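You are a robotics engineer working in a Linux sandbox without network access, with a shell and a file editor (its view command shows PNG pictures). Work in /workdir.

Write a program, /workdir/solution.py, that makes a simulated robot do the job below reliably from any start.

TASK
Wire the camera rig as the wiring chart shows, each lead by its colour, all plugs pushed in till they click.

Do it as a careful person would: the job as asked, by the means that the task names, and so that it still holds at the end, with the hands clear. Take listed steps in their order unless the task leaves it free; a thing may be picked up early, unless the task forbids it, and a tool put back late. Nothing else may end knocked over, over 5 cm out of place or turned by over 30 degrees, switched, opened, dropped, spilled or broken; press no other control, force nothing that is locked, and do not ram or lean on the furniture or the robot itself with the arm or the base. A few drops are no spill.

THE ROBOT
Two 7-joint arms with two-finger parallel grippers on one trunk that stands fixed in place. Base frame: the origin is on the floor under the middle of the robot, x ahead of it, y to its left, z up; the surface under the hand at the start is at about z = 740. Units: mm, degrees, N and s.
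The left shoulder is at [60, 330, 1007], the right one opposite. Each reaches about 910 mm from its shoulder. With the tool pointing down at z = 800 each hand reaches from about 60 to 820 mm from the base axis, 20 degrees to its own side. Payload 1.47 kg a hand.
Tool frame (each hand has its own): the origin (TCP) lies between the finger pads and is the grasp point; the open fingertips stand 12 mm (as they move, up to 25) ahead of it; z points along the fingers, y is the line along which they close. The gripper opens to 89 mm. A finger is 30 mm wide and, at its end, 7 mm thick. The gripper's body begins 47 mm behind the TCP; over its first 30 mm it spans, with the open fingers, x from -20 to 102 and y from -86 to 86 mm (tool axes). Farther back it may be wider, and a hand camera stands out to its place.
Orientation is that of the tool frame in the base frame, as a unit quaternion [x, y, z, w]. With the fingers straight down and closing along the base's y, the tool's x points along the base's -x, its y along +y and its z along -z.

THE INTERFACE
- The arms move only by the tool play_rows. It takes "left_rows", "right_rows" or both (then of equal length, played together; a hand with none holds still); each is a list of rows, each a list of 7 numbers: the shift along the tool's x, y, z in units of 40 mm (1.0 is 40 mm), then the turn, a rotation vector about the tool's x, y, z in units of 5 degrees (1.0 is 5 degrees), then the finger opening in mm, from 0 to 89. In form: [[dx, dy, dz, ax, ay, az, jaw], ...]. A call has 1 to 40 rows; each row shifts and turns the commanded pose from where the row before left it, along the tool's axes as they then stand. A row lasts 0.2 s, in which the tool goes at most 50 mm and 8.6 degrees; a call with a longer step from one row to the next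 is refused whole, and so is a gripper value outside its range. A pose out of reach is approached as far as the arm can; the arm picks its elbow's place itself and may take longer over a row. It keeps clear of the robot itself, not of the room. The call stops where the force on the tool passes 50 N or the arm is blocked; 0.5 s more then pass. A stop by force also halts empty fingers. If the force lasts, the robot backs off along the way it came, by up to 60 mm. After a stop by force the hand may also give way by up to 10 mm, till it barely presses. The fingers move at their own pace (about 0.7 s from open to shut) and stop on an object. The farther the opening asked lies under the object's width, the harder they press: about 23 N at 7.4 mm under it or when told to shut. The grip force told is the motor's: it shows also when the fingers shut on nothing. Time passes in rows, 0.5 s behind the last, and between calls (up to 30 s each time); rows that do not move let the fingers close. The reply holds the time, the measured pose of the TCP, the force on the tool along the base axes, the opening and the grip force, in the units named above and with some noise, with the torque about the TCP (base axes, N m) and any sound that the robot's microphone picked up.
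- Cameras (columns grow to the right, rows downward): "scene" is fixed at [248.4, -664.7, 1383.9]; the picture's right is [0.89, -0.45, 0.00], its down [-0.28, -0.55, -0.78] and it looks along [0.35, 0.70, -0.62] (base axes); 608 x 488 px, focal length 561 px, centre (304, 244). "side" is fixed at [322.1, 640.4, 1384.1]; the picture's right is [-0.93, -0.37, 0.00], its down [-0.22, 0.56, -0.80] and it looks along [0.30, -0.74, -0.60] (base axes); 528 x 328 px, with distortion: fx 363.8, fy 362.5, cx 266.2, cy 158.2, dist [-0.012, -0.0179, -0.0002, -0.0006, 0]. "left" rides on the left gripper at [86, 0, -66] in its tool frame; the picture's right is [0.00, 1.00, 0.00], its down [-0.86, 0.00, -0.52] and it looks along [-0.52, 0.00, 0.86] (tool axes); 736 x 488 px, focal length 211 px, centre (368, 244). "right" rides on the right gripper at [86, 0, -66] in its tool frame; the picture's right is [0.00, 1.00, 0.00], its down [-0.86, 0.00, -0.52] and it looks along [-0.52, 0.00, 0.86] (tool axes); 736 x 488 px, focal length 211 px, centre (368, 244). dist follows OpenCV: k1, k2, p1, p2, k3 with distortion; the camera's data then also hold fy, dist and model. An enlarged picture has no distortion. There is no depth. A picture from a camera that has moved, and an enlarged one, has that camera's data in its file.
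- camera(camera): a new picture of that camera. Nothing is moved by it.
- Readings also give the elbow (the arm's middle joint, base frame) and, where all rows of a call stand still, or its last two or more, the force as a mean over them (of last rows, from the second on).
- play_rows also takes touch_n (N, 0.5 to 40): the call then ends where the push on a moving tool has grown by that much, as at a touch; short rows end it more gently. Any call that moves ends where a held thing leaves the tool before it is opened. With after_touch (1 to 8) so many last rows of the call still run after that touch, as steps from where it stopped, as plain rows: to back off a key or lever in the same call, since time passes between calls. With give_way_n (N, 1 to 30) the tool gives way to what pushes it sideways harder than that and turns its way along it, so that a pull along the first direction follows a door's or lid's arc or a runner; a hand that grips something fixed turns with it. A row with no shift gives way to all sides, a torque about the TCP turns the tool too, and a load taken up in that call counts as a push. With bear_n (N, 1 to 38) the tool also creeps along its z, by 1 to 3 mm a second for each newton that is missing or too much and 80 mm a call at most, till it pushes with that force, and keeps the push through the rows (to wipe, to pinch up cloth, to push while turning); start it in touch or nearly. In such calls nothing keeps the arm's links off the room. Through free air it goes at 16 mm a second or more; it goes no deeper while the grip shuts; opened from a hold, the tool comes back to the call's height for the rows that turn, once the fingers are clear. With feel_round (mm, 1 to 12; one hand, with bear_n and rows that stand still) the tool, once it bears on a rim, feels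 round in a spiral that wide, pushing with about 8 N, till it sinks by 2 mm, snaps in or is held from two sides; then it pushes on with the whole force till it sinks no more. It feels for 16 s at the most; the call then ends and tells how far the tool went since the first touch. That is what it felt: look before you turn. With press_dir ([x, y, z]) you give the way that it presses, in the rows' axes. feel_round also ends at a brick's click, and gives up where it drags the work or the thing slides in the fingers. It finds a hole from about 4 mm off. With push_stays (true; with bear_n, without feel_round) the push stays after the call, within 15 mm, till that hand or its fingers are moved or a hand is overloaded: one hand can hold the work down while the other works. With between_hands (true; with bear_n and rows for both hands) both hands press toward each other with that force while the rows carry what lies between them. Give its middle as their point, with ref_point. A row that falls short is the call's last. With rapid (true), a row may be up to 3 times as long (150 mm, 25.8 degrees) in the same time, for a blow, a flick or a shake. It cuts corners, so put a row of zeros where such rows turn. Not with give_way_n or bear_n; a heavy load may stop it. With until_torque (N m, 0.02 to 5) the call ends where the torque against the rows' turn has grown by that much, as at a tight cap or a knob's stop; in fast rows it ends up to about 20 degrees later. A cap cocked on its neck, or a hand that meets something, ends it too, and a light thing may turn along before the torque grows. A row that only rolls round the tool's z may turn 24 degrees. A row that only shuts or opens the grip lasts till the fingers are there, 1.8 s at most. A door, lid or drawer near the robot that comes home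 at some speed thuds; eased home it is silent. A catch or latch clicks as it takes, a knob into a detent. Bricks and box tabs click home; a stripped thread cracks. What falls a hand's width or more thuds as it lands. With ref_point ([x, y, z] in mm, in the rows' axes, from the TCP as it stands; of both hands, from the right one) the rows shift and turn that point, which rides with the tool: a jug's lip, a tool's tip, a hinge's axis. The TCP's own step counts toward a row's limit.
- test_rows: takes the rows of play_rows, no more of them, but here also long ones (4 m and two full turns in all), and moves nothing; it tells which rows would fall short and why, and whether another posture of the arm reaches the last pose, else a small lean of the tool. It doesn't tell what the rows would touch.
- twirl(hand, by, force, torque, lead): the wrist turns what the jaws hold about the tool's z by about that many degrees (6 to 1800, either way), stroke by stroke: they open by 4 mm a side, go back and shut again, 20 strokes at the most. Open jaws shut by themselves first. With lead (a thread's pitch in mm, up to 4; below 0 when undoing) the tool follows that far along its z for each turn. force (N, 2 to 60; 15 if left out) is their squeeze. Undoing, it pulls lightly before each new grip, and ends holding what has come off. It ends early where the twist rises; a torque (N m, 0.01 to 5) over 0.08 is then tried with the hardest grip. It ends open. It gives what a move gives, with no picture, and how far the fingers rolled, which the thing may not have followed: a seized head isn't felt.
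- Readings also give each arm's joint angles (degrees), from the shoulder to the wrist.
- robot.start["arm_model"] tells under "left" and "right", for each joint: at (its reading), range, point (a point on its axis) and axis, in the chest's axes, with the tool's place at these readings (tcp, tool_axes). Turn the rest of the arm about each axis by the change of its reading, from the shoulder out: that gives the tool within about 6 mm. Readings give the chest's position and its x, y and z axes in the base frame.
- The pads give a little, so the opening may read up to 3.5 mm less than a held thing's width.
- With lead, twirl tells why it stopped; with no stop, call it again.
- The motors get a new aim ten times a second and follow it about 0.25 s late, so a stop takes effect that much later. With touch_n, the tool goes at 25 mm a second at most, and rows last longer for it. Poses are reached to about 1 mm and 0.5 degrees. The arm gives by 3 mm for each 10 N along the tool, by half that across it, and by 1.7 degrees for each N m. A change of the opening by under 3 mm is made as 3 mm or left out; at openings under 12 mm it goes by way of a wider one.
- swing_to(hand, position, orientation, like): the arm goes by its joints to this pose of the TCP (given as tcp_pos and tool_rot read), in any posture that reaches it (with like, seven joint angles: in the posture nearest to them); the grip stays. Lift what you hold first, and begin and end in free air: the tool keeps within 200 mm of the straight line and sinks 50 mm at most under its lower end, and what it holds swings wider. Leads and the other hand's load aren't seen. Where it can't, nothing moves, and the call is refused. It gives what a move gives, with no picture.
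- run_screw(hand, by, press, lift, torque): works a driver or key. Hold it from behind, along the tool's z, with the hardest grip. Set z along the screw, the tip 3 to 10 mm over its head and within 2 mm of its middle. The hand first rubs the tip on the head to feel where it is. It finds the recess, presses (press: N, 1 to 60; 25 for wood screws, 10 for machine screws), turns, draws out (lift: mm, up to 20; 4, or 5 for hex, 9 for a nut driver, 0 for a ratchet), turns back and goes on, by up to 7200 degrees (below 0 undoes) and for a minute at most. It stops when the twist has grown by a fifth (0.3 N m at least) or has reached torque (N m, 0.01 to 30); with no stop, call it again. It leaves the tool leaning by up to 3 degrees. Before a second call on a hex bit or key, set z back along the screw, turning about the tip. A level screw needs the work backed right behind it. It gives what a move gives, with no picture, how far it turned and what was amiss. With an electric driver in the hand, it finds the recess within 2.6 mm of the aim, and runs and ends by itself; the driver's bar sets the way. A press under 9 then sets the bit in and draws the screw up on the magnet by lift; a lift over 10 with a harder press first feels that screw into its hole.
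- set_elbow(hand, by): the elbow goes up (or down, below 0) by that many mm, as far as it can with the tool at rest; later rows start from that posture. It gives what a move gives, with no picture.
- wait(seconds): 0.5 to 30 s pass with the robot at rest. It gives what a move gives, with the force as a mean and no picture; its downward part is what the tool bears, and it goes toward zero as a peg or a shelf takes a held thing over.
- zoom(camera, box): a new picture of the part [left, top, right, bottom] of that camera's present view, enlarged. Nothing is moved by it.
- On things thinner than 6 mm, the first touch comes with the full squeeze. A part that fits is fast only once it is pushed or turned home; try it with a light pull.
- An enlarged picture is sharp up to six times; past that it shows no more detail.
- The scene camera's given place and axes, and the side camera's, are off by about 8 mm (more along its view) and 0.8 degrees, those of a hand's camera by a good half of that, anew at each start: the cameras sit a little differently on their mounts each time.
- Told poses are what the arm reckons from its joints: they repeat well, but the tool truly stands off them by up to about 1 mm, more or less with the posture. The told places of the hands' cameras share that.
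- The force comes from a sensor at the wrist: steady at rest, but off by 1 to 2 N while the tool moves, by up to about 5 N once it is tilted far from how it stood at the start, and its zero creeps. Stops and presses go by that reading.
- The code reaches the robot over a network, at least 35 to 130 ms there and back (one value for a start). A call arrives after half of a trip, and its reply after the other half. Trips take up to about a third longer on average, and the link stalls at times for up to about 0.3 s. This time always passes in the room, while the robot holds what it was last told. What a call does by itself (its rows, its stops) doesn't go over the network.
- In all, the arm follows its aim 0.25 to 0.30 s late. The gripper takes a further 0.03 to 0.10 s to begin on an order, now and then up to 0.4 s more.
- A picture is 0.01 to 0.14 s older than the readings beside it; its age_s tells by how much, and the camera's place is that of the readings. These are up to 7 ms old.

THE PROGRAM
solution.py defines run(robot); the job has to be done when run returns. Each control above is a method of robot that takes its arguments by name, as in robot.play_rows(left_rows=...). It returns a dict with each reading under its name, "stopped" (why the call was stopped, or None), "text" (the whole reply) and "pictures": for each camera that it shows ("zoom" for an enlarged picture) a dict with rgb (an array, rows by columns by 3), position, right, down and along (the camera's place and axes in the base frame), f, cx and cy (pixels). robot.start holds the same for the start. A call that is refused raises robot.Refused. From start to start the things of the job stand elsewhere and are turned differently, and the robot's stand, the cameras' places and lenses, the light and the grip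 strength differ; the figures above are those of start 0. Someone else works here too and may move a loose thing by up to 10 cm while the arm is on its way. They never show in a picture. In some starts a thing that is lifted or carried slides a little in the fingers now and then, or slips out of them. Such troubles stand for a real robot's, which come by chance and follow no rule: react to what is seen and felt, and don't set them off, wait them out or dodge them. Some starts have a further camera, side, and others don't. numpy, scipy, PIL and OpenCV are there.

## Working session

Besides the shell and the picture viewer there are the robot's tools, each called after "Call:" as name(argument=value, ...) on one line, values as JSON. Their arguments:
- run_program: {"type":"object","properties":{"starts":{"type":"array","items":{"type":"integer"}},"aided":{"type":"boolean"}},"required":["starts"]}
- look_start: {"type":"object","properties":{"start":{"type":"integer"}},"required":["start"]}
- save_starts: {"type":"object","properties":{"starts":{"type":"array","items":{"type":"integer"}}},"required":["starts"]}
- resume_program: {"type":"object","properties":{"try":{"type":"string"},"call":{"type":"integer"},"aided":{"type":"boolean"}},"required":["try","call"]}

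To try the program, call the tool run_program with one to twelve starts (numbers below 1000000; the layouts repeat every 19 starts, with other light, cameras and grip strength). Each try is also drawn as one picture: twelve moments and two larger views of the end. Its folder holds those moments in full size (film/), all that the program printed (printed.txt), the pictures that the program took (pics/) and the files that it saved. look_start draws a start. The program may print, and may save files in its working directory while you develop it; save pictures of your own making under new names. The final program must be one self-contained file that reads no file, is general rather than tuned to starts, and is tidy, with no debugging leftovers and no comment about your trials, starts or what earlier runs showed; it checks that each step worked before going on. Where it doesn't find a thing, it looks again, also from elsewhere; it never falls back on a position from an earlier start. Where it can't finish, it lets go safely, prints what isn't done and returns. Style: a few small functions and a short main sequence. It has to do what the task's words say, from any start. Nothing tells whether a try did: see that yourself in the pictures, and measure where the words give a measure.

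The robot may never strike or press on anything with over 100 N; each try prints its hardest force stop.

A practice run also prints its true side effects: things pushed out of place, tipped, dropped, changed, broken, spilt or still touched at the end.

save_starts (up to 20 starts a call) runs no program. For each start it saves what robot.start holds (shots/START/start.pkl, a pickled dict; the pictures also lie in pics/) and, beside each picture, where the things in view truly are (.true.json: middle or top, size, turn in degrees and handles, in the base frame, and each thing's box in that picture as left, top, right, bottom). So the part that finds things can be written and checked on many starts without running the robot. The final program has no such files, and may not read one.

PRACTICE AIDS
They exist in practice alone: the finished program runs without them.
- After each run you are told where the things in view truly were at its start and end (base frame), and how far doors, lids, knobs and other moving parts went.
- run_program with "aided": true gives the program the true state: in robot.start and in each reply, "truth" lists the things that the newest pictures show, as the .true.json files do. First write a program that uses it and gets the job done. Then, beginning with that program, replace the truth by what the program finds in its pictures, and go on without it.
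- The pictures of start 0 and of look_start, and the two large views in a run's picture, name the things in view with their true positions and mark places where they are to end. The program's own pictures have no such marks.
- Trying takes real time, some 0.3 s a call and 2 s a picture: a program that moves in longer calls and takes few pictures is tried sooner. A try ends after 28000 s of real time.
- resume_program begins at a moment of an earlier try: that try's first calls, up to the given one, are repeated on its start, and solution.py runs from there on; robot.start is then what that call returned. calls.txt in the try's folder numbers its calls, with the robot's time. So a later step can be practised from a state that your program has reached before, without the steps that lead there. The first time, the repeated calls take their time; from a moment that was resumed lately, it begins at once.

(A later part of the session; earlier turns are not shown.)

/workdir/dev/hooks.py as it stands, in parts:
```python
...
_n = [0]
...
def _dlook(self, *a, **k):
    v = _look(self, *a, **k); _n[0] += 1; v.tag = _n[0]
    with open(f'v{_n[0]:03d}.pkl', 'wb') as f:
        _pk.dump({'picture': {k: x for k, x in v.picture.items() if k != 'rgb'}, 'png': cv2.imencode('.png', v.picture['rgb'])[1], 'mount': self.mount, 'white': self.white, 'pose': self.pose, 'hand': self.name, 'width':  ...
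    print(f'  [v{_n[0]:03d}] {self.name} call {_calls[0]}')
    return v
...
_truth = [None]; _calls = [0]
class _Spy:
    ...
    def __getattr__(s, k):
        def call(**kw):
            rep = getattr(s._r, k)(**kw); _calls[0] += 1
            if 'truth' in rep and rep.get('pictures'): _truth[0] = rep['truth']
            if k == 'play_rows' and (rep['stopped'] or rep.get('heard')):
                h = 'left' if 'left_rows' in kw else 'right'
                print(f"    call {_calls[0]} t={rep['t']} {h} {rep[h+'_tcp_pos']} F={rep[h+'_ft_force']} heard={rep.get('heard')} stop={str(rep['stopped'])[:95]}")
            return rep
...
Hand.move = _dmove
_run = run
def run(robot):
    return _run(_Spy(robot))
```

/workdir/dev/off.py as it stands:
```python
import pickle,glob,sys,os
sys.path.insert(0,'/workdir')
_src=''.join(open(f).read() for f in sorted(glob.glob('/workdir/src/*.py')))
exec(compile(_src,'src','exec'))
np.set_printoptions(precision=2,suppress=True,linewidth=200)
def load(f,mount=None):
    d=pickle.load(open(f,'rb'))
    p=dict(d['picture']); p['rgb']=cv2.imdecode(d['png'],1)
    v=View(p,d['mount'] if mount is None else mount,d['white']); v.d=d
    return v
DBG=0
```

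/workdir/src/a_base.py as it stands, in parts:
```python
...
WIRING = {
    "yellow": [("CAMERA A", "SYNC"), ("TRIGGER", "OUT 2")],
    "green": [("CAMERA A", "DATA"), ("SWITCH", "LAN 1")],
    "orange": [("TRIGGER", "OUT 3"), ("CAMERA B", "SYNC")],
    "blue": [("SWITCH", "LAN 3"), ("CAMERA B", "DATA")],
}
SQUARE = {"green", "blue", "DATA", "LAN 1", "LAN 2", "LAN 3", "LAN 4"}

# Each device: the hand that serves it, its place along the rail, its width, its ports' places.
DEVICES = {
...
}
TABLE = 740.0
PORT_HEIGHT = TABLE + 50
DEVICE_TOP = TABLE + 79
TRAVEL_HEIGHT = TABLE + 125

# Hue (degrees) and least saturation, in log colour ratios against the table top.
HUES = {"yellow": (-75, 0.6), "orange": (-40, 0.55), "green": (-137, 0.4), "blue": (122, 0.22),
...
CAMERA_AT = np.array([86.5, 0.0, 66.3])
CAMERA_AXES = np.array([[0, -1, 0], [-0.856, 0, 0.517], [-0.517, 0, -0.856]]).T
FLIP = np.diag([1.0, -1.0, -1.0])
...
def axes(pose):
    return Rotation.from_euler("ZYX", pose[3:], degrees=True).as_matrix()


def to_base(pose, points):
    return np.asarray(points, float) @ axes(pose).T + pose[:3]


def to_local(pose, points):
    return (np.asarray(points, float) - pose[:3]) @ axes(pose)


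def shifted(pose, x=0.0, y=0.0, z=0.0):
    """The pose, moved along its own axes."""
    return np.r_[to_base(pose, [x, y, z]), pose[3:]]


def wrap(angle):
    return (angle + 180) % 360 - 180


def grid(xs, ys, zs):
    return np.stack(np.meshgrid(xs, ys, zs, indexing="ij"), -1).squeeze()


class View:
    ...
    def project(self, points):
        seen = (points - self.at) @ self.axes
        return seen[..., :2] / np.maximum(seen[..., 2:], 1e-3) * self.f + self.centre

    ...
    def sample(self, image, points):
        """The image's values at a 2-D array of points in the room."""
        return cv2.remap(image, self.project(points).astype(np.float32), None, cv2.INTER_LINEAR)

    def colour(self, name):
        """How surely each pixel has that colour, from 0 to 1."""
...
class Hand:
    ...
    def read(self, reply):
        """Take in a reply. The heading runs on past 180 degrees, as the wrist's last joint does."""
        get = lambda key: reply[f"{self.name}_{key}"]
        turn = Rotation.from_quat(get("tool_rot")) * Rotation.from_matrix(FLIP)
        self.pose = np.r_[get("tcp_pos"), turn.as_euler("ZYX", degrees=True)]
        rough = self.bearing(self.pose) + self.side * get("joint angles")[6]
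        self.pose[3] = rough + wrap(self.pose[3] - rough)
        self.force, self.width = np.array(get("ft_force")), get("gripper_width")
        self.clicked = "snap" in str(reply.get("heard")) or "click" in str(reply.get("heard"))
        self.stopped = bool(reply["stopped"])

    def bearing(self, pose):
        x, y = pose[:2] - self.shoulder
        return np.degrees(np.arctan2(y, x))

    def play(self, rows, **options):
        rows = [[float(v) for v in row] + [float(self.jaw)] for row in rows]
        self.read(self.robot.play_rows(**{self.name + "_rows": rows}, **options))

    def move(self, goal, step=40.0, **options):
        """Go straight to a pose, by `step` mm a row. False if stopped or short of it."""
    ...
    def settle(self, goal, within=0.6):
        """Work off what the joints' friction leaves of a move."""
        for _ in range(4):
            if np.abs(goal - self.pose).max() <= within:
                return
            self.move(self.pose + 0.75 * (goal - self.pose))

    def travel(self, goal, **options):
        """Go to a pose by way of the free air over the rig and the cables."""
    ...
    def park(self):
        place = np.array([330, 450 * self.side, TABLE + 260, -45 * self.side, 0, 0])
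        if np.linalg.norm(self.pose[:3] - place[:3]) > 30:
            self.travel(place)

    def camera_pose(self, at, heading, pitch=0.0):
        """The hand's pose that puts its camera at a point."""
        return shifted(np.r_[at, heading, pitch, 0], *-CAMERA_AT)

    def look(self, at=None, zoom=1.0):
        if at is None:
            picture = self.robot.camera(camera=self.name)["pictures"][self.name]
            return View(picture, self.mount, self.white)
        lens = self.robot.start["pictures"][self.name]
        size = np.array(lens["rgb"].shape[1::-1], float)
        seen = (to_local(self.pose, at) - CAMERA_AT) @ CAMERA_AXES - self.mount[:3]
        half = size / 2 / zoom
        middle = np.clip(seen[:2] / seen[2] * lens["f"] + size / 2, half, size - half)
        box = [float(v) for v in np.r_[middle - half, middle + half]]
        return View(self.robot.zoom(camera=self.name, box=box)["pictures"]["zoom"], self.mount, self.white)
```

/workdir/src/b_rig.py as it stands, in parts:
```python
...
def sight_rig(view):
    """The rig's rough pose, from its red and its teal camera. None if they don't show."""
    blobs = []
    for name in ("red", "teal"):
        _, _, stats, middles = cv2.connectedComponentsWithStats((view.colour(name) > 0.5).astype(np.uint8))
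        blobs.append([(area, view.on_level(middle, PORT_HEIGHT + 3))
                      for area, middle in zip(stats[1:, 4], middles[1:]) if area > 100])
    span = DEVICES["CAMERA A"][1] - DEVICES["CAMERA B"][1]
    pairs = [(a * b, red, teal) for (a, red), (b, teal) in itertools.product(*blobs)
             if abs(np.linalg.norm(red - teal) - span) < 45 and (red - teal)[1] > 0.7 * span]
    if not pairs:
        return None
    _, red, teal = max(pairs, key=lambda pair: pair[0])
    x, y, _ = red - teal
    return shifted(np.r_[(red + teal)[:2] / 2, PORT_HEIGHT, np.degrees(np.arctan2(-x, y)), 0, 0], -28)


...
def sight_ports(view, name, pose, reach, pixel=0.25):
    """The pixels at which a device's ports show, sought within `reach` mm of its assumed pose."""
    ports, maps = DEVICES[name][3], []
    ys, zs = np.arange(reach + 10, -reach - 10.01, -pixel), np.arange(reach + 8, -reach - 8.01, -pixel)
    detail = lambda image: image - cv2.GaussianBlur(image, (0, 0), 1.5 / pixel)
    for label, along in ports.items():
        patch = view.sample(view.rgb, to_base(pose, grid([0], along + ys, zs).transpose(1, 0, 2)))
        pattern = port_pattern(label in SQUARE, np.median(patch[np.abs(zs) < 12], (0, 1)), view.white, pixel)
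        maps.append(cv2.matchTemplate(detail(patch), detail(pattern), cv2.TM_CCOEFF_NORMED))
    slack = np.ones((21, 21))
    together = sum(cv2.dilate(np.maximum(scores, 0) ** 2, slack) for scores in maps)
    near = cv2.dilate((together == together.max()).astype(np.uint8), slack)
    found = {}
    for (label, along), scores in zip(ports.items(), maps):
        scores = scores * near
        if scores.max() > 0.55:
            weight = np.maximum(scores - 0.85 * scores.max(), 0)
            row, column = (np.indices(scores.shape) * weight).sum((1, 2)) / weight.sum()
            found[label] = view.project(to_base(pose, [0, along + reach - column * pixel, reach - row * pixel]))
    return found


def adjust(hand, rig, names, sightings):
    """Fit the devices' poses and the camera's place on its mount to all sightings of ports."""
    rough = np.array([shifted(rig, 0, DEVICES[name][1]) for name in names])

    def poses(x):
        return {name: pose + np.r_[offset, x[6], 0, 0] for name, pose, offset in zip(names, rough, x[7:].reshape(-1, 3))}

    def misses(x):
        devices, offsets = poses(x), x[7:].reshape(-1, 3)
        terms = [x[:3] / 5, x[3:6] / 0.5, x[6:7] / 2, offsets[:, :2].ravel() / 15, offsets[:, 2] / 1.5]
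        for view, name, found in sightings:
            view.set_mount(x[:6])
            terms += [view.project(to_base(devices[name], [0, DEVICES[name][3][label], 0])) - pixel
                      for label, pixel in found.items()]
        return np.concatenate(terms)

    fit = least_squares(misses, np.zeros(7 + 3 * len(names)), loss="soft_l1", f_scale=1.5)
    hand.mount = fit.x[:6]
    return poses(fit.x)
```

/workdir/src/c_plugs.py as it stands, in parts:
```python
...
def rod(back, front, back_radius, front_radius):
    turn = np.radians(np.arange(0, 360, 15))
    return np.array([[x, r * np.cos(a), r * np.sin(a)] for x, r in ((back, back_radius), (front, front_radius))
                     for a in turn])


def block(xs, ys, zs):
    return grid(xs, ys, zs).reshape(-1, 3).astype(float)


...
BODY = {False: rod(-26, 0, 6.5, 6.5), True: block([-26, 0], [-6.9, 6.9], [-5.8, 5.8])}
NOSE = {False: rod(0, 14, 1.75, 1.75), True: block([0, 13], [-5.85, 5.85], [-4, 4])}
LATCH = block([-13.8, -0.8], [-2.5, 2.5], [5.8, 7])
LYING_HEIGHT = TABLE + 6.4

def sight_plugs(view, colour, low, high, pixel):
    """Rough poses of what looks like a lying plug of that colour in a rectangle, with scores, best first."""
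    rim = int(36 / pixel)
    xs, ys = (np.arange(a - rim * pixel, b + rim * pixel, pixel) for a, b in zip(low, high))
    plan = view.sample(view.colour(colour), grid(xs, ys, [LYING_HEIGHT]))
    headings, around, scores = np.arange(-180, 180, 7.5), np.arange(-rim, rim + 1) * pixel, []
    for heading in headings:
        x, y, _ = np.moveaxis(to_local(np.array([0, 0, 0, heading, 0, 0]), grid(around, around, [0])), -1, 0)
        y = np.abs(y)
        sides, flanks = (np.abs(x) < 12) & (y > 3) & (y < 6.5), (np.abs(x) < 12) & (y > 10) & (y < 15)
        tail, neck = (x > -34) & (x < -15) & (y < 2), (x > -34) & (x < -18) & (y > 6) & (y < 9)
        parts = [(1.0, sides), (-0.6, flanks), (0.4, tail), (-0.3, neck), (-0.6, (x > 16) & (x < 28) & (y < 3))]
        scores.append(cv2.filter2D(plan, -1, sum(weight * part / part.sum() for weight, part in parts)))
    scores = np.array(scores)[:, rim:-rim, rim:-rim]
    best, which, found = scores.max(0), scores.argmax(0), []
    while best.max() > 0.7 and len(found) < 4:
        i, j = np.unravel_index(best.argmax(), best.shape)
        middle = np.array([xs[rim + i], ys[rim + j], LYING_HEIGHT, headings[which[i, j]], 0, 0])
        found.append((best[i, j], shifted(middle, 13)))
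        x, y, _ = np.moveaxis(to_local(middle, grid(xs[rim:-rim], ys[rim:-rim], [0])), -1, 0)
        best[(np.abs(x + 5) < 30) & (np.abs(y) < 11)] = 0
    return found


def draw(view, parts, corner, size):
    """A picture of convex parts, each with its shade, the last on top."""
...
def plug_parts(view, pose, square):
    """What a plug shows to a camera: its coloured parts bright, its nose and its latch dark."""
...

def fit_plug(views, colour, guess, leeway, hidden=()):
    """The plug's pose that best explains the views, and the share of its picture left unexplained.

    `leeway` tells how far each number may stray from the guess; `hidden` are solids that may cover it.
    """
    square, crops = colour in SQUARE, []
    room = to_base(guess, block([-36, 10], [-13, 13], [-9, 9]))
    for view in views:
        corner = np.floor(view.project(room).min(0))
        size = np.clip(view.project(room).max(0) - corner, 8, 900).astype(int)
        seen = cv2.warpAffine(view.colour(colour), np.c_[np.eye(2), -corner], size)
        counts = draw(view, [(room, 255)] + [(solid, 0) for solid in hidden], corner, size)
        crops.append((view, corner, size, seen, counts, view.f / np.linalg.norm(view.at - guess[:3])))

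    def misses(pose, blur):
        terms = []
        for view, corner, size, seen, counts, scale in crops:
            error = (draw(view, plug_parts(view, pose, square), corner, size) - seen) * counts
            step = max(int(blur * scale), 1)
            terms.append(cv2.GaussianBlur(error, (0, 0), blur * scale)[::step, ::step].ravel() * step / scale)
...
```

```bash
cd /workdir; python - <<'E'
s=open('src/c_plugs.py').read()
old=s[s.index('    headings, around, scores'):s.index('    scores = np.array(scores)')]
new='''    headings, around, scores = np.arange(-180, 180, 10), np.arange(-rim, rim + 1) * pixel, []
    weigh = lambda *parts: cv2.filter2D(plan, -1, sum(weight * part / part.sum() for weight, part in parts))
    for heading in headings:
        x, y, _ = np.moveaxis(to_local(np.array([0, 0, 0, heading, 0, 0]), grid(around, around, [0])), -1, 0)
        body, tail, off = np.abs(x) < 12, (x > -34) & (x < -17), np.abs(y)
        sides = [weigh((1.0, body & (np.abs(y - side) < 1.8))) for side in (-4.6, 4.6)]
        scores.append(np.minimum(*sides) + weigh((-0.6, body & (off > 10) & (off < 15)), (0.4, tail & (off < 2)),
                                                 (-0.3, tail & (off > 6) & (off < 9)),
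                                                 (-0.6, (x > 16) & (x < 28) & (off < 3))))
'''
s=s.replace(old,new).replace("best.max() > 0.7 and","best.max() > 0.6 and"); open('src/c_plugs.py','w').write(s)
E
python dev/t_plug.py | grep -v close | cut -c1-150
cat > dev/t_cal.py <<'E'
exec(open('/workdir/dev/off.py').read())
from scipy.optimize import minimize
M={3:([2.81,1.76,1.8,-0.02,0.03,-0.08],[1.36,1.94,4.73,0.27,-0.02,-0.02]),7:([4.21,0.23,-8.03,0.2,0.03,-0.1],[-0.83,-1.01,5.85,-0.53,-0.33,-0.36]),12:([0.55,-1.12,2.81,0.34,-0.06,-0.16],[3.78,2.82,-0.08,0.2,0.09,0.12]),15:([-2.64,-0.97,-7.22,-0.19,0,0.22],[4.04,-6.84,4.28,-0.29,0.22,-0.44])}
D={False:[],True:[]}
for s in M:
    for k,col in ((11,'yellow'),(13,'blue'),(24,'green'),(26,'orange')):
        for j in (0,1):
            v=load(f'runs/007_start{s}/v{k+j:03d}.pkl',np.array(M[s][k>20])); c=v.d['args'][0][0]
            cm=v.colour(col); v.colour=lambda n,cm=cm:cm
            g=sight_plugs(v,col,c[:2]-15,c[:2]+15,0.7)[0][1]
            p,q=fit_plug([v],col,g,np.array([10,10,.01,20,.01,.01]))
            if q<0.05: D[col in SQUARE].append((v,col,p))
def cost(x,sq):
    global BOOT,LATCH
    BOOT=rod(-38,-x[0],x[1],x[2])
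    if sq:
        BODY[True]=block([-x[0],0],[-x[3],x[3]],[-x[4],x[4]]); LATCH=block([-x[5],-x[6]],[-x[7],x[7]],[x[4],x[8]]); NOSE[True]=block([0,13],[-x[9],x[9]],[-x[10],x[10]])
    else: BODY[False]=rod(-x[0],0,x[3],x[3]); NOSE[False]=rod(0,14,x[4],x[4])
    e=0
    for v,col,p in D[sq]:
        best=9
        room = to_base(p, block([-36, 10], [-13, 13], [-9, 9])); corner=np.floor(v.project(room).min(0)); size=(v.project(room).max(0)-corner).astype(int)
        seen=cv2.warpAffine(v.colour(col), np.c_[np.eye(2), -corner], size); cn=draw(v,[(room,255)],corner,size)
        e+=np.sum(cv2.GaussianBlur((draw(v,plug_parts(v,p,sq),corner,size)-seen)*cn,(0,0),1.5)**2)
    return e
for sq,x in ((False,[26,2.9,4.2,6.5,1.75]),(True,[26,2.9,4.2,6.9,5.8,13.8,.8,2.5,7,5.85,4])):
    x=np.array(x,float)
    for it in range(4):
        for i in range(len(x)):
            c=[(cost(x+d*np.eye(len(x))[i],sq),d) for d in (-.4,-.2,-.1,0,.1,.2,.4)]; x[i]+=min(c)[1]
        e=cost(x,sq)
        D[sq]=[(v,col,fit_plug([v],col,p,np.array([10,10,.01,20,.01,.01]))[0]) for v,col,p in D[sq]]
        print(sq,len(D[sq]),x,round(e))
E
python dev/t_cal.py
```

```text
3 10 yellow [(1.28, '[-2. -1.  0.  3.]'), (1.17, '[-1. -1.  0.  3.]'), (0.61, '[  19.  266.    0. -127.]')] 0.93
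3 10 green [(1.12, '[ 2. -5.  0. -3.]'), (0.94, '[ 2. -9.  0. -2.]')] 0.89
3 10 orange [(1.01, '[-1.  1.  0. -4.]'), (0.95, '[-2. -4.  0. -4.]')] 0.9
3 10 blue [(1.04, '[  2. -12.   0.  -1.]'), (1.01, '[  1. -10.   0.   2.]'), (0.61, '[  77. -261.    0.  149.]')] 0.89
3 23 yellow [(1.31, '[-1. -1.  0.  3.]'), (1.21, '[0. 1. 0. 3.]'), (0.69, '[  19.  262.    0. -127.]')] 0.92
3 23 green [(1.21, '[ 3. -4.  0. -3.]'), (1.02, '[ 3. -4.  0. -2.]')] 0.9
3 23 orange [(1.19, '[-1. -2.  0. -4.]'), (1.12, '[-1. -3.  0. -4.]'), (0.63, '[ 16. 270.   0.  96.]')] 0.9
3 23 blue [(1.1, '[ 2. -3.  0. -1.]'), (1.06, '[  2. -12.   0.   2.]'), (0.63, '[  80. -264.    0.  149.]')] 0.91
7 10 yellow [(1.24, '[-1.  1.  0. -4.]'), (1.15, '[-0.  0.  0. -4.]')] 0.91
7 10 green [(0.97, '[  2.  -5.   0. -11.]'), (0.89, '[  3.  -4.   0. -10.]'), (0.7, '[  32. -269.    0.  140.]')] 0.9
7 10 orange [(1.0, '[ 0.  0.  0. -5.]'), (1.0, '[-0. -0.  0. -5.]')] 0.9
7 10 blue [(1.14, '[ 2. -3.  0. -1.]'), (1.01, '[ 2. -3.  0. -1.]'), (0.65, '[  57. -254.    0. -151.]'), (0.62, '[  75. -248.    0. -111.]')] 0.9
7 23 yellow [(1.29, '[ 0. -0.  0. -4.]'), (1.26, '[-0.  2.  0. -4.]')] 0.87
7 23 green [(0.99, '[  4.  -5.   0. -10.]'), (0.98, '[  5.  -6.   0. -11.]'), (0.68, '[  35. -278.    0.  140.]')] 0.88
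7 23 orange [(1.09, '[0. 1. 0. 5.]'), (1.09, '[-0. -2.  0. -5.]')] 0.88
7 23 blue [(1.19, '[ 2. -3.  0. -1.]'), (1.17, '[ 3. -6.  0. -1.]'), (0.6, '[  60. -262.    0.   89.]')] 0.89
12 10 yellow [(1.23, '[ 0. -3.  0.  5.]'), (1.15, '[ 1. -2.  0.  5.]')] 0.9
12 10 green [(1.13, '[ 2. -6.  0. -3.]'), (1.05, '[ 2. -8.  0. -3.]'), (0.69, '[   2. -276.    0.  147.]')] 0.89
12 10 orange [(1.32, '[ 0. -1.  0.  0.]'), (1.26, '[1. 0. 0. 0.]')] 0.91
12 10 blue [(0.83, '[ -2. -14.   0.   3.]'), (0.76, '[ -2. -16.   0.   3.]'), (0.68, '[ -27. -276.    0.  143.]'), (0.65, '[  -4. -278.    0. -137.]')
12 23 yellow [(1.16, '[-1.  0.  0.  5.]'), (1.13, '[-1. -1.  0.  5.]')] 0.93
12 23 green [(1.22, '[ 2. -1.  0. -3.]'), (1.07, '[ 2. -9.  0. -3.]'), (0.63, '[   6. -275.    0.  147.]')] 0.94
12 23 orange [(1.32, '[-0.  2.  0.  0.]'), (1.31, '[-1. -1.  0.  0.]')] 0.91
12 23 blue [(1.04, '[-0. -4.  0.  3.]'), (1.0, '[ 0. -3.  0.  3.]'), (0.61, '[ -23. -275.    0.  143.]')] 0.92
15 10 yellow [(1.31, '[0. 2. 0. 2.]'), (1.2, '[1. 1. 0. 2.]')] 0.94
15 10 green [(1.16, '[ 4. -4.  0. -6.]'), (1.12, '[ 5. -5.  0. -6.]'), (0.64, '[  40. -265.    0.  134.]')] 0.93
15 10 orange [(1.17, '[ 0.  0.  0. -2.]'), (1.11, '[-0.  2.  0. -2.]')] 0.93
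15 10 blue [(1.07, '[-2. -4.  0.  5.]'), (1.02, '[ 0. -1.  0. -5.]')] 0.91
15 23 yellow [(1.34, '[0. 4. 0. 2.]'), (1.28, '[1. 2. 0. 2.]'), (0.65, '[ -46.  271.    0. -148.]'), (0.6, '[ -21.  281.    0. -118.]')] 0.9
15 23 green [(1.19, '[ 4.  1.  0. -6.]'), (1.11, '[ 4. -0.  0. -6.]'), (0.64, '[  41. -263.    0.  134.]')] 0.91
15 23 orange [(1.25, '[ 0.  0.  0. -2.]'), (1.24, '[-0.  3.  0. -2.]'), (0.61, '[ -28.  278.    0. -132.]')] 0.91
15 23 blue [(1.25, '[-2. -1.  0.  5.]'), (1.2, '[-0.  0.  0.  5.]'), (0.62, '[-106. -253.    0. -145.]')] 0.93
False 16 [26.4   2.9   4.4   6.3   1.35] 909
False 16 [26.8   2.7   4.4   6.2   1.25] 686
False 16 [27.2   2.7   4.3   6.2   1.25] 614
False 16 [27.3   2.8   4.2   6.2   1.25] 577
True 14 [26.4   2.9   4.3   7.    5.7  14.2   0.4   2.6   7.4   6.25  3.6 ] 1234
True 14 [26.8   2.8   4.3   7.    5.9  14.4   0.5   2.6   7.4   6.45  3.2 ] 912
True 14 [26.9   2.9   4.3   7.    5.9  14.5   0.5   2.6   7.3   6.55  3.1 ] 824
True 14 [26.9   2.9   4.3   7.    5.9  14.5   0.6   2.6   7.4   6.65  3.1 ] 794
```

```bash
cd /workdir; python - <<'E'
s=open('src/a_base.py').read()
old=s[s.index('# Each device:'):s.index('TABLE = 740')]
new='''# Each device: its place along the rail and its ports' places on it.
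DEVICES = {
    "CAMERA A": (280, {"SYNC": 18, "DATA": -18}),
    "TRIGGER": (95, {"OUT 1": 40, "OUT 2": 0, "OUT 3": -40}),
    "SWITCH": (-90, {"LAN 1": 57, "LAN 2": 19, "LAN 3": -19, "LAN 4": -57}),
    "CAMERA B": (-280, {"SYNC": 18, "DATA": -18}),
}
'''
s=s.replace(old,new)
s=s.replace('''def wrap(angle):''','''def pose_of(place, turn):
    return np.r_[place, Rotation.from_matrix(turn).as_euler("ZYX", degrees=True)]


def chain(pose, local):
    """A pose given in another pose's axes, in the base frame."""
    return pose_of(to_base(pose, local[:3]), axes(pose) @ axes(local))


def inverse(pose):
    return pose_of(to_local(pose, np.zeros(3)), axes(pose).T)


def wrap(angle):''')
s=s.replace('''        turn = Rotation.from_quat(get("tool_rot")) * Rotation.from_matrix(FLIP)
        self.pose = np.r_[get("tcp_pos"), turn.as_euler("ZYX", degrees=True)]
''','''        self.pose = pose_of(get("tcp_pos"), Rotation.from_quat(get("tool_rot")).as_matrix() @ FLIP)
''')
s=s.replace('''    def play(self''','''    def reaches(self, pose, spare=0.0):
        return 250 < np.linalg.norm(pose[:2] - self.shoulder) < REACH - spare

    def unwound(self, pose):
        """The same pose, its heading within the wrist's range."""
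        return np.r_[pose[:3], self.bearing(pose) + wrap(pose[3] - self.bearing(pose)), pose[4:]]

    def grip(self, jaw):
        self.jaw = jaw
        self.play([[0] * 6] * 3)

    def play(self''')
s=s.replace("TRAVEL_HEIGHT = TABLE + 125\n","TRAVEL_HEIGHT = TABLE + 125\nREACH = 712\n")
open('src/a_base.py','w').write(s)
s=open('src/b_rig.py').read()
s=s.replace('DEVICES["CAMERA A"][1] - DEVICES["CAMERA B"][1]','DEVICES["CAMERA A"][0] - DEVICES["CAMERA B"][0]').replace('DEVICES[name][1])','DEVICES[name][0])').replace('DEVICES[name][3]','DEVICES[name][1]')
s+='''

def survey(hand, rig, names):
    """The poses of these devices, from several sides. This also calibrates the hand's camera."""
    devices, sightings = adjust(hand, rig, names, []), []
    for name in names:
        good = 0
        for turn, pitch in [(12, 38), (15, 0), (40, 15), (62, 25), (0, 20), (35, 35), (55, 5), (25, 45)]:
            aim = np.r_[devices[name][:3], rig[3] - hand.side * (180 - turn), pitch, 0]
            hand.travel(shifted(aim, *(-CAMERA_AT - 180 * CAMERA_AXES[:, 2])))
            view = hand.look(aim[:3], zoom=3)
            found = sight_ports(view, name, devices[name], 20)
            if len(found) > 1:
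                sightings.append((view, name, found))
                devices = adjust(hand, rig, names, sightings)
                good += 1
            if good == 4:
                break
    sightings = [(view, name, sight_ports(view, name, devices[name], 4)) for view, name, _ in sightings]
    seen = [name for _, name, found in sightings if found]
    return {name: pose for name, pose in adjust(hand, rig, names, sightings).items() if seen.count(name) > 1}
'''
open('src/b_rig.py','w').write(s)
s=open('src/c_plugs.py').read()
old=s[s.index('BOOT = '):s.index('LYING_HEIGHT =')]
s=s.replace(old,'''BOOT = rod(-38, -27, 2.8, 4.25)
BODY = {False: rod(-27, 0, 6.25, 6.25), True: block([-27, 0], [-7, 7], [-5.9, 5.9])}
NOSE = {False: rod(0, 13, 1.4, 1.4), True: block([0, 13], [-6.5, 6.5], [-3.2, 3.2])}
LATCH = block([-14.5, -0.5], [-2.6, 2.6], [5.9, 7.4])
''')
s=s.replace("def fit_plug(views, colour, guess, leeway, hidden=()):","def fit_plug(views, colour, guess, leeway):")
s=s.replace("; `hidden` are solids that may cover it.",".").replace("[(room, 255)] + [(solid, 0) for solid in hidden]","[(room, 255)]")
s=s.replace("    square, crops = colour in SQUARE, []","    square, crops, leeway = colour in SQUARE, [], np.array(leeway, float)")
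open('src/c_plugs.py','w').write(s)
s=open('src/a_base.py').read()
s=s.replace('''    def look(self, at=None, zoom=1.0):
''','''    def look(self, at=None, zoom=1.0):
        self.play([[0] * 6])
''')
open('src/a_base.py','w').write(s)
E
cat > src/d_handle.py <<'E'


# ---------------------------------------------------------------- handling a plug

OPEN = 22
GRIP_BACK = 18
FINGERTIPS = block([-15, 15], [-18, 18], [-25])
CARRY_HEIGHT = TABLE + 96


def gripper_outline():
    """Points on the slightly opened gripper, in the hand's own axes."""
    heights = np.arange(-25, 62, 4.0)
    widths = np.interp(heights, [-25, -17, 20, 34, 45, 62], [18, 26, 31, 55, 63, 63])
    fingers = [block([-15, 0, 15], np.linspace(-w, w, 9), [z]) for z, w in zip(heights, widths)]
    return np.vstack(fingers + [block(np.linspace(-20, 102, 16), np.linspace(-52, 52, 9), [47, 62])])


GRIPPER = gripper_outline()


def collides(pose, rig, seated):
    """Whether the gripper at this pose would touch a device or a plug in its port."""
    points = to_base(pose, GRIPPER)
    x, y, _ = to_local(rig, points).T
    hit = (x > -4) & (np.abs(y) < 335) & (points[:, 2] < DEVICE_TOP + 3) | (x > -5) & (points[:, 2] < TABLE + 15)
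    for port in seated:
        x, y, z = to_local(port, points).T
        hit |= (x > -65) & (np.abs(y) < 11) & (np.abs(z) < 11)
    return hit.any()


def grasp_pose(spot, rig, seated):
    """The least tilted pose of the hand that takes a spot of a lead clear of the rig, or None."""
    tilts = itertools.product(range(0, -25, -4), range(-32, 33, 4))
    for pitch, roll in sorted(tilts, key=lambda tilt: abs(tilt[1]) + 0.6 * abs(tilt[0])):
        pose = shifted(np.r_[spot[:4], spot[4] + pitch, roll], z=19)
        sunk = TABLE - to_base(pose, FINGERTIPS)[:, 2].min()
        pose = shifted(pose, z=max(sunk, 0) / axes(pose)[2, 2])
        if not collides(pose, rig, seated):
            return pose
    return None


def clutter(view, colours, pose, xs, ys):
    """The area (mm²) that leads of these colours cover in a patch about a pose."""
    points = to_base(np.r_[pose[:4], 0, 0], grid(np.arange(*xs), np.arange(*ys), [0]))
    return sum(view.sample(view.colour(colour), points).sum() for colour in colours)


def take(hand, pose, lying):
    """Close the fingers at a pose; on a lying thing, just above the felt table. True if they got there."""
    hand.move(shifted(pose, z=25))
    hand.settle(shifted(pose, z=25), within=0.8)
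    if not hand.move(shifted(pose, z=4), step=4, touch_n=5):
        return False
    if lying:
        hand.move(shifted(pose, z=-4), step=1, touch_n=3)
        note('touch', hand.pose - pose, hand.force)
        if abs(hand.pose[2] - pose[2]) > 2.8:
            return False
        hand.move(shifted(hand.pose, z=0.7))
    else:
        hand.move(pose, step=1.5, touch_n=3)
    hand.grip(0)
    note('grip', hand.pose - pose, hand.force, hand.width)
    return True


def let_go(hand):
    hand.grip(OPEN)
    hand.move(shifted(hand.pose, z=20), step=8)
    hand.move(shifted(hand.pose, z=max(TRAVEL_HEIGHT - hand.pose[2], 0)))


def carry(hand, goal):
    """Lift what the hand holds and bring it over a pose. False if the lead snags or the hand is empty."""
    width = hand.width
    lifted = np.r_[shifted(hand.pose, z=CARRY_HEIGHT - hand.pose[2])[:3], hand.pose[3:]]
    for pose in (lifted, np.r_[goal[:2], CARRY_HEIGHT, goal[3:]]):
        hand.move(pose, touch_n=9)
        if hand.stopped or hand.width < width - 3:
            return False
    return True


def lay_down(hand, goal=None):
    """Lower what the hand holds onto the table, here or at a pose, and let go."""
    goal = hand.pose if goal is None else goal
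    hand.move(np.r_[goal[:2], TABLE + 29, goal[3], 0, 0], step=5, touch_n=5)
    let_go(hand)


def push_home(hand, port, held):
    """Put the held plug's nose into the port and push till it clicks."""
    seat = hand.unwound(chain(port, inverse(held)))
    at = lambda x, y=0.0, z=0.0: np.r_[seat[:3] + axes(port) @ [x, y, z], seat[3:]]
    depth = lambda: to_local(port, to_base(hand.pose, held[:3]))[0]
    if not hand.move(at(-22), step=5, touch_n=6):
        return False
    for y, z in [(0, 0), (0, 1.8), (0, -1.8), (1.8, 0), (-1.8, 0), (0, 3.6), (0, -3.6)]:
        hand.move(at(-18, y, z))
        hand.settle(at(-18, y, z))
        note('try', y, z, hand.pose - at(-18), hand.force)
        hand.move(at(-3, y, z), step=1.5, touch_n=10)
        note('in?', hand.pose - at(0), hand.force)
        if depth() > -9.5:
            break
    else:
        hand.move(at(-25))
        return False
    clicked = hand.clicked
    for force in (20, 32):
        if not clicked:
            hand.move(np.r_[hand.pose[:3] + axes(port)[:, 0] * (12 - depth()), hand.pose[3:]], step=1.2, touch_n=force)
            clicked = hand.clicked
            note('push', force, clicked, hand.pose - at(0), hand.force)
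    hand.move(np.r_[hand.pose[:3] - axes(port)[:, 0] * (0 if clicked else 25), hand.pose[3:]])
    note('relaxed', hand.pose - at(0), hand.force)
    return clicked
E
cat > src/e_job.py <<'E'


# ---------------------------------------------------------------- the job

class Job:
    def __init__(self, robot):
        self.hands = [Hand(robot, "left"), Hand(robot, "right")]
        self.rig = None
        self.ports = {}
        self.done = set()

    def nearest_hand(self, pose):
        return min(self.hands, key=lambda hand: np.linalg.norm(pose[:2] - hand.shoulder))

    def use(self, hand):
        """That hand, with the other one out of its way."""
        self.hands[hand is self.hands[0]].park()
        return hand

    def seated(self):
        return [self.ports[key][1] for key in self.done]

    def find_ports(self):
        for hand, x, pitch in itertools.product(self.hands, (380, 300), (22,)):
            self.use(hand).travel(hand.camera_pose([x, 60 * hand.side, TABLE + 340], -180 * hand.side, pitch))
            self.rig = sight_rig(hand.look())
            if self.rig is not None:
                break
        else:
            return
        for hand in self.hands:
            keys = [(name, label) for name, label in sum(WIRING.values(), [])
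                    if self.nearest_hand(shifted(self.rig, 0, DEVICES[name][0] + DEVICES[name][1][label])) is hand]
            names = [name for name in DEVICES if name in dict(keys)]
            devices = survey(self.use(hand), self.rig, names)
            note(hand.name, hand.mount, devices)
            self.ports.update({(name, label): (hand, shifted(devices[name], 0, DEVICES[name][1][label]))
                               for name, label in keys if name in devices})
        poses = [shifted(pose, 0, -DEVICES[name][0] - DEVICES[name][1][label])
                 for (name, label), (_, pose) in self.ports.items()]
        self.rig = np.mean(poses, 0) if poses else self.rig

    def overview(self, hand, colour, attempt):
        """A picture of the table, and the loose plugs of that colour in it."""
        x, y = [(490, 40), (420, 200), (520, -60), (360, 60)][attempt % 4]
        hand.jaw = OPEN
        self.use(hand).travel(hand.camera_pose([x, y * hand.side, TABLE + 330], 0, -20))
        view = hand.look()
        found = sight_plugs(view, colour, (250, -560), (self.rig[0] + 5, 560), 1.5)
        taken = [view.project(shifted(port, -13)[:3]) for port in self.seated()]
        loose = [(score, pose) for score, pose in found
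                 if all(np.linalg.norm(view.project(shifted(pose, -13)[:3]) - pixel) > 11 for pixel in taken)]
        note('overview', colour, loose)
        return view, [pose for _, pose in loose]

    def inspect(self, hand, colour, rough):
        """A picture from straight above a plug, and its pose; None if it isn't there."""
        middle = shifted(rough, -13)[:3]
        above = hand.camera_pose(middle + [0, 0, 178], rough[3])
        if not hand.reaches(above, 10):
            above = hand.camera_pose(middle + [0, 0, 178], hand.bearing(rough))
        self.use(hand).travel(hand.unwound(above))
        view = hand.look(middle, zoom=2.5)
        for _, guess in sight_plugs(view, colour, middle[:2] - 25, middle[:2] + 25, 0.8)[:1]:
            plug, unexplained = fit_plug([view], colour, guess, [10, 10, 1, 20, 1, 20 if colour in SQUARE else 0.01])
            note('inspect', plug, unexplained)
            if unexplained < 0.3:
                return view, plug
        return view, None

    def pick(self, hand, colour, view, plug):
        """Take the plug by its body. Gives its pose in the hand, or None."""
        square = colour in SQUARE
        grasp = grasp_pose(shifted(np.r_[plug[:2], LYING_HEIGHT, plug[3], 0, 0], -GRIP_BACK), self.rig, self.seated())
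        hand.travel(hand.unwound(shifted(grasp, z=88)))
        second = hand.look(shifted(plug, -13)[:3], zoom=3)
        plug, unexplained = fit_plug([view, second], colour, plug, [10, 10, 10, 20, 10, 20 if square else 0.01])
        lying = shifted(plug, -13)[2] < LYING_HEIGHT + 3.5
        note('pick', plug, unexplained, lying, grasp)
        if unexplained > 0.3:
            return None
        if lying:
            middle = shifted(plug, -13)
            plug = shifted(np.r_[middle[:2], LYING_HEIGHT, plug[3], 0, 0], 13)
        grasp = grasp_pose(shifted(plug, -GRIP_BACK), self.rig, self.seated())
        if grasp is not None and take(hand, hand.unwound(grasp), lying) and abs(hand.width - (14.5 if square else 12.8)) < 2:
            held = chain(inverse(hand.pose), plug) * [1, 0, 1, 0, 1, 0]
            note('held', held)
            hand.look(to_base(hand.pose, held[:3]), zoom=4)
            return held
        let_go(hand)
        return None

    def check_held(self, hand, colour, held):
        view = hand.look(to_base(hand.pose, held[:3]), zoom=4)
        plug, unexplained = fit_plug([view], colour, chain(hand.pose, held), [5, 5, 5, 5, 10, 5 if colour in SQUARE else 0.01])
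        note('in hand', chain(inverse(hand.pose), plug), unexplained)
        return held

    def free_place(self, view, plug, hands):
        """A bare place near the plug, clear of the rig, that both these hands reach."""
        xs, ys = np.arange(300, self.rig[0] - 60, 2.0), np.arange(-450, 450, 2.0)
        taken = view.sample(sum(view.colour(colour) for colour in WIRING), grid(xs, ys, [TABLE + 3])) > 0.4
        room = 2 * cv2.distanceTransform((~taken).astype(np.uint8), cv2.DIST_L2, 3)
        best = []
        for i, j in itertools.product(range(0, len(xs), 4), range(0, len(ys), 4)):
            place = np.array([xs[i], ys[j], LYING_HEIGHT, plug[3], 0, 0])
            if xs[i] < self.rig[0] - 95 and all(hand.reaches(place, 45) for hand in hands):
                ahead, aside, _ = to_local(plug, place[:3])
                best.append((np.hypot(ahead, aside) + max(-ahead, 0) + 6 * max(36 - room[i, j], 0), i, j))
        _, i, j = min(best)
        return np.array([xs[i], ys[j], TABLE + 26, plug[3], 0, 0])

    def choose(self, colour, plugs):
        """Which plug goes next, and into which port."""
        keys = [key for key in WIRING[colour] if key not in self.done]
        if len(keys) == 1 or len(plugs) == 1:
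            return plugs[0], keys[0]
        far, near = sorted(plugs[:2], key=lambda plug: -plug[0])
        return far, keys[0 if to_local(near, far[:3])[1] > 0 else 1]

    def step(self, colour, attempt):
        """Plug in one end of a lead, or bring it to where it can be taken better."""
        key = next(key for key in WIRING[colour] if key not in self.done)
        table, plugs = self.overview(self.ports[key][0], colour, attempt)
        if not plugs:
            return False
        rough, key = self.choose(colour, plugs)
        owner, port = self.ports[key]
        hand = owner if owner.reaches(shifted(rough, -GRIP_BACK), 5) else self.nearest_hand(rough)
        note('==', colour, key, rough, hand.name)
        hand.jaw = OPEN
        view, plug = self.inspect(hand, colour, rough)
        if plug is None:
            return False
        others = [other for other in WIRING if other != colour]
        blocked = clutter(view, others, plug, (-35, 0), (-19, 20)) + sum(clutter(view, [colour], plug, (-35, 0), ys) for ys in [(-19, -9), (10, 20)])
        grasp = grasp_pose(shifted(plug, -GRIP_BACK), self.rig, self.seated())
        note('blocked', blocked, grasp)
        if blocked > 25 or grasp is None:
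            return False
        held = self.pick(hand, colour, view, plug)
        if held is None:
            return False
        if hand is not owner or abs(grasp[5]) > 8 or grasp[4] < -12:
            place = hand.unwound(self.free_place(table, shifted(plug, -GRIP_BACK), [hand, owner]))
            note('relocate', place)
            hand.move(np.r_[place[:2], TABLE + 42, place[3:]], touch_n=9)
            lay_down(hand)
            return True
        if carry(hand, hand.unwound(chain(shifted(port, -24), inverse(held)))):
            held = self.check_held(hand, colour, held)
            if push_home(hand, port, held):
                self.done.add(key)
                note('DONE', key)
                let_go(hand)
                return True
            hand.move(np.r_[hand.pose[0] - 90, hand.pose[1], CARRY_HEIGHT, hand.pose[3:]], touch_n=9)
        lay_down(hand)
        return False


def run(robot):
    job = Job(robot)
    job.find_ports()
    for _ in range(2):
        for colour, keys in WIRING.items():
            failures = 0
            for _ in range(6):
                if failures < 2 and not job.done.issuperset(keys):
                    failures += not job.step(colour, failures)
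    for hand in job.hands:
        hand.park()
    for colour, keys in WIRING.items():
        for key in keys:
            if key not in job.done:
                print(f"Not done: the {colour} lead is not in {' '.join(key)}.")
E
python - <<'E'
s=open('/workdir/dev/hooks.py').read()
s=s.replace("_run = run\n","""def note(*a):
    def f(x):
        if isinstance(x, (float, np.floating)): return f'{x:.2f}'
        if isinstance(x, (list, tuple)): return '(' + ', '.join(f(y) for y in x) + ')'
        return str(x)
    print(f'c{_calls[0]}', *[f(x) for x in a])
_run = run
""")
s=s.replace("print(f'  [v{_n[0]:03d}] {self.name} call {_calls[0]}')","""near = ''
    if a and _truth[0]:
        t = min([t for t in _truth[0] if 'plug' in t['name']] or [None], key=lambda t: t and np.linalg.norm(np.array(t['centre']) - a[0]))
        if t and np.linalg.norm(np.array(t['centre']) - a[0]) < 40: near = f"{t['name']} {t['centre']} hd {wrap(t.get('yaw', 0) + 90)} tilt {t.get('tilt')} local {to_local(self.pose, t['centre'])}"
    print(f'  [v{_n[0]:03d}] {self.name} call {_calls[0]}', near)""")
s=s.replace("""(rep['stopped'] or rep.get('heard')):""","""(rep['stopped'] and kw.get('touch_n') != 3 or rep.get('heard')):""")
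open('/workdir/dev/hooks.py','w').write(s)
E
cat > build.sh <<'E'
#!/bin/sh
cd /workdir; cat src/*.py "$@" dev/hooks.py > solution.py; python -m pyflakes solution.py 2>/dev/null; python -c "import solution"
E
chmod +x build.sh; ./build.sh
```

```text
(no output)
```

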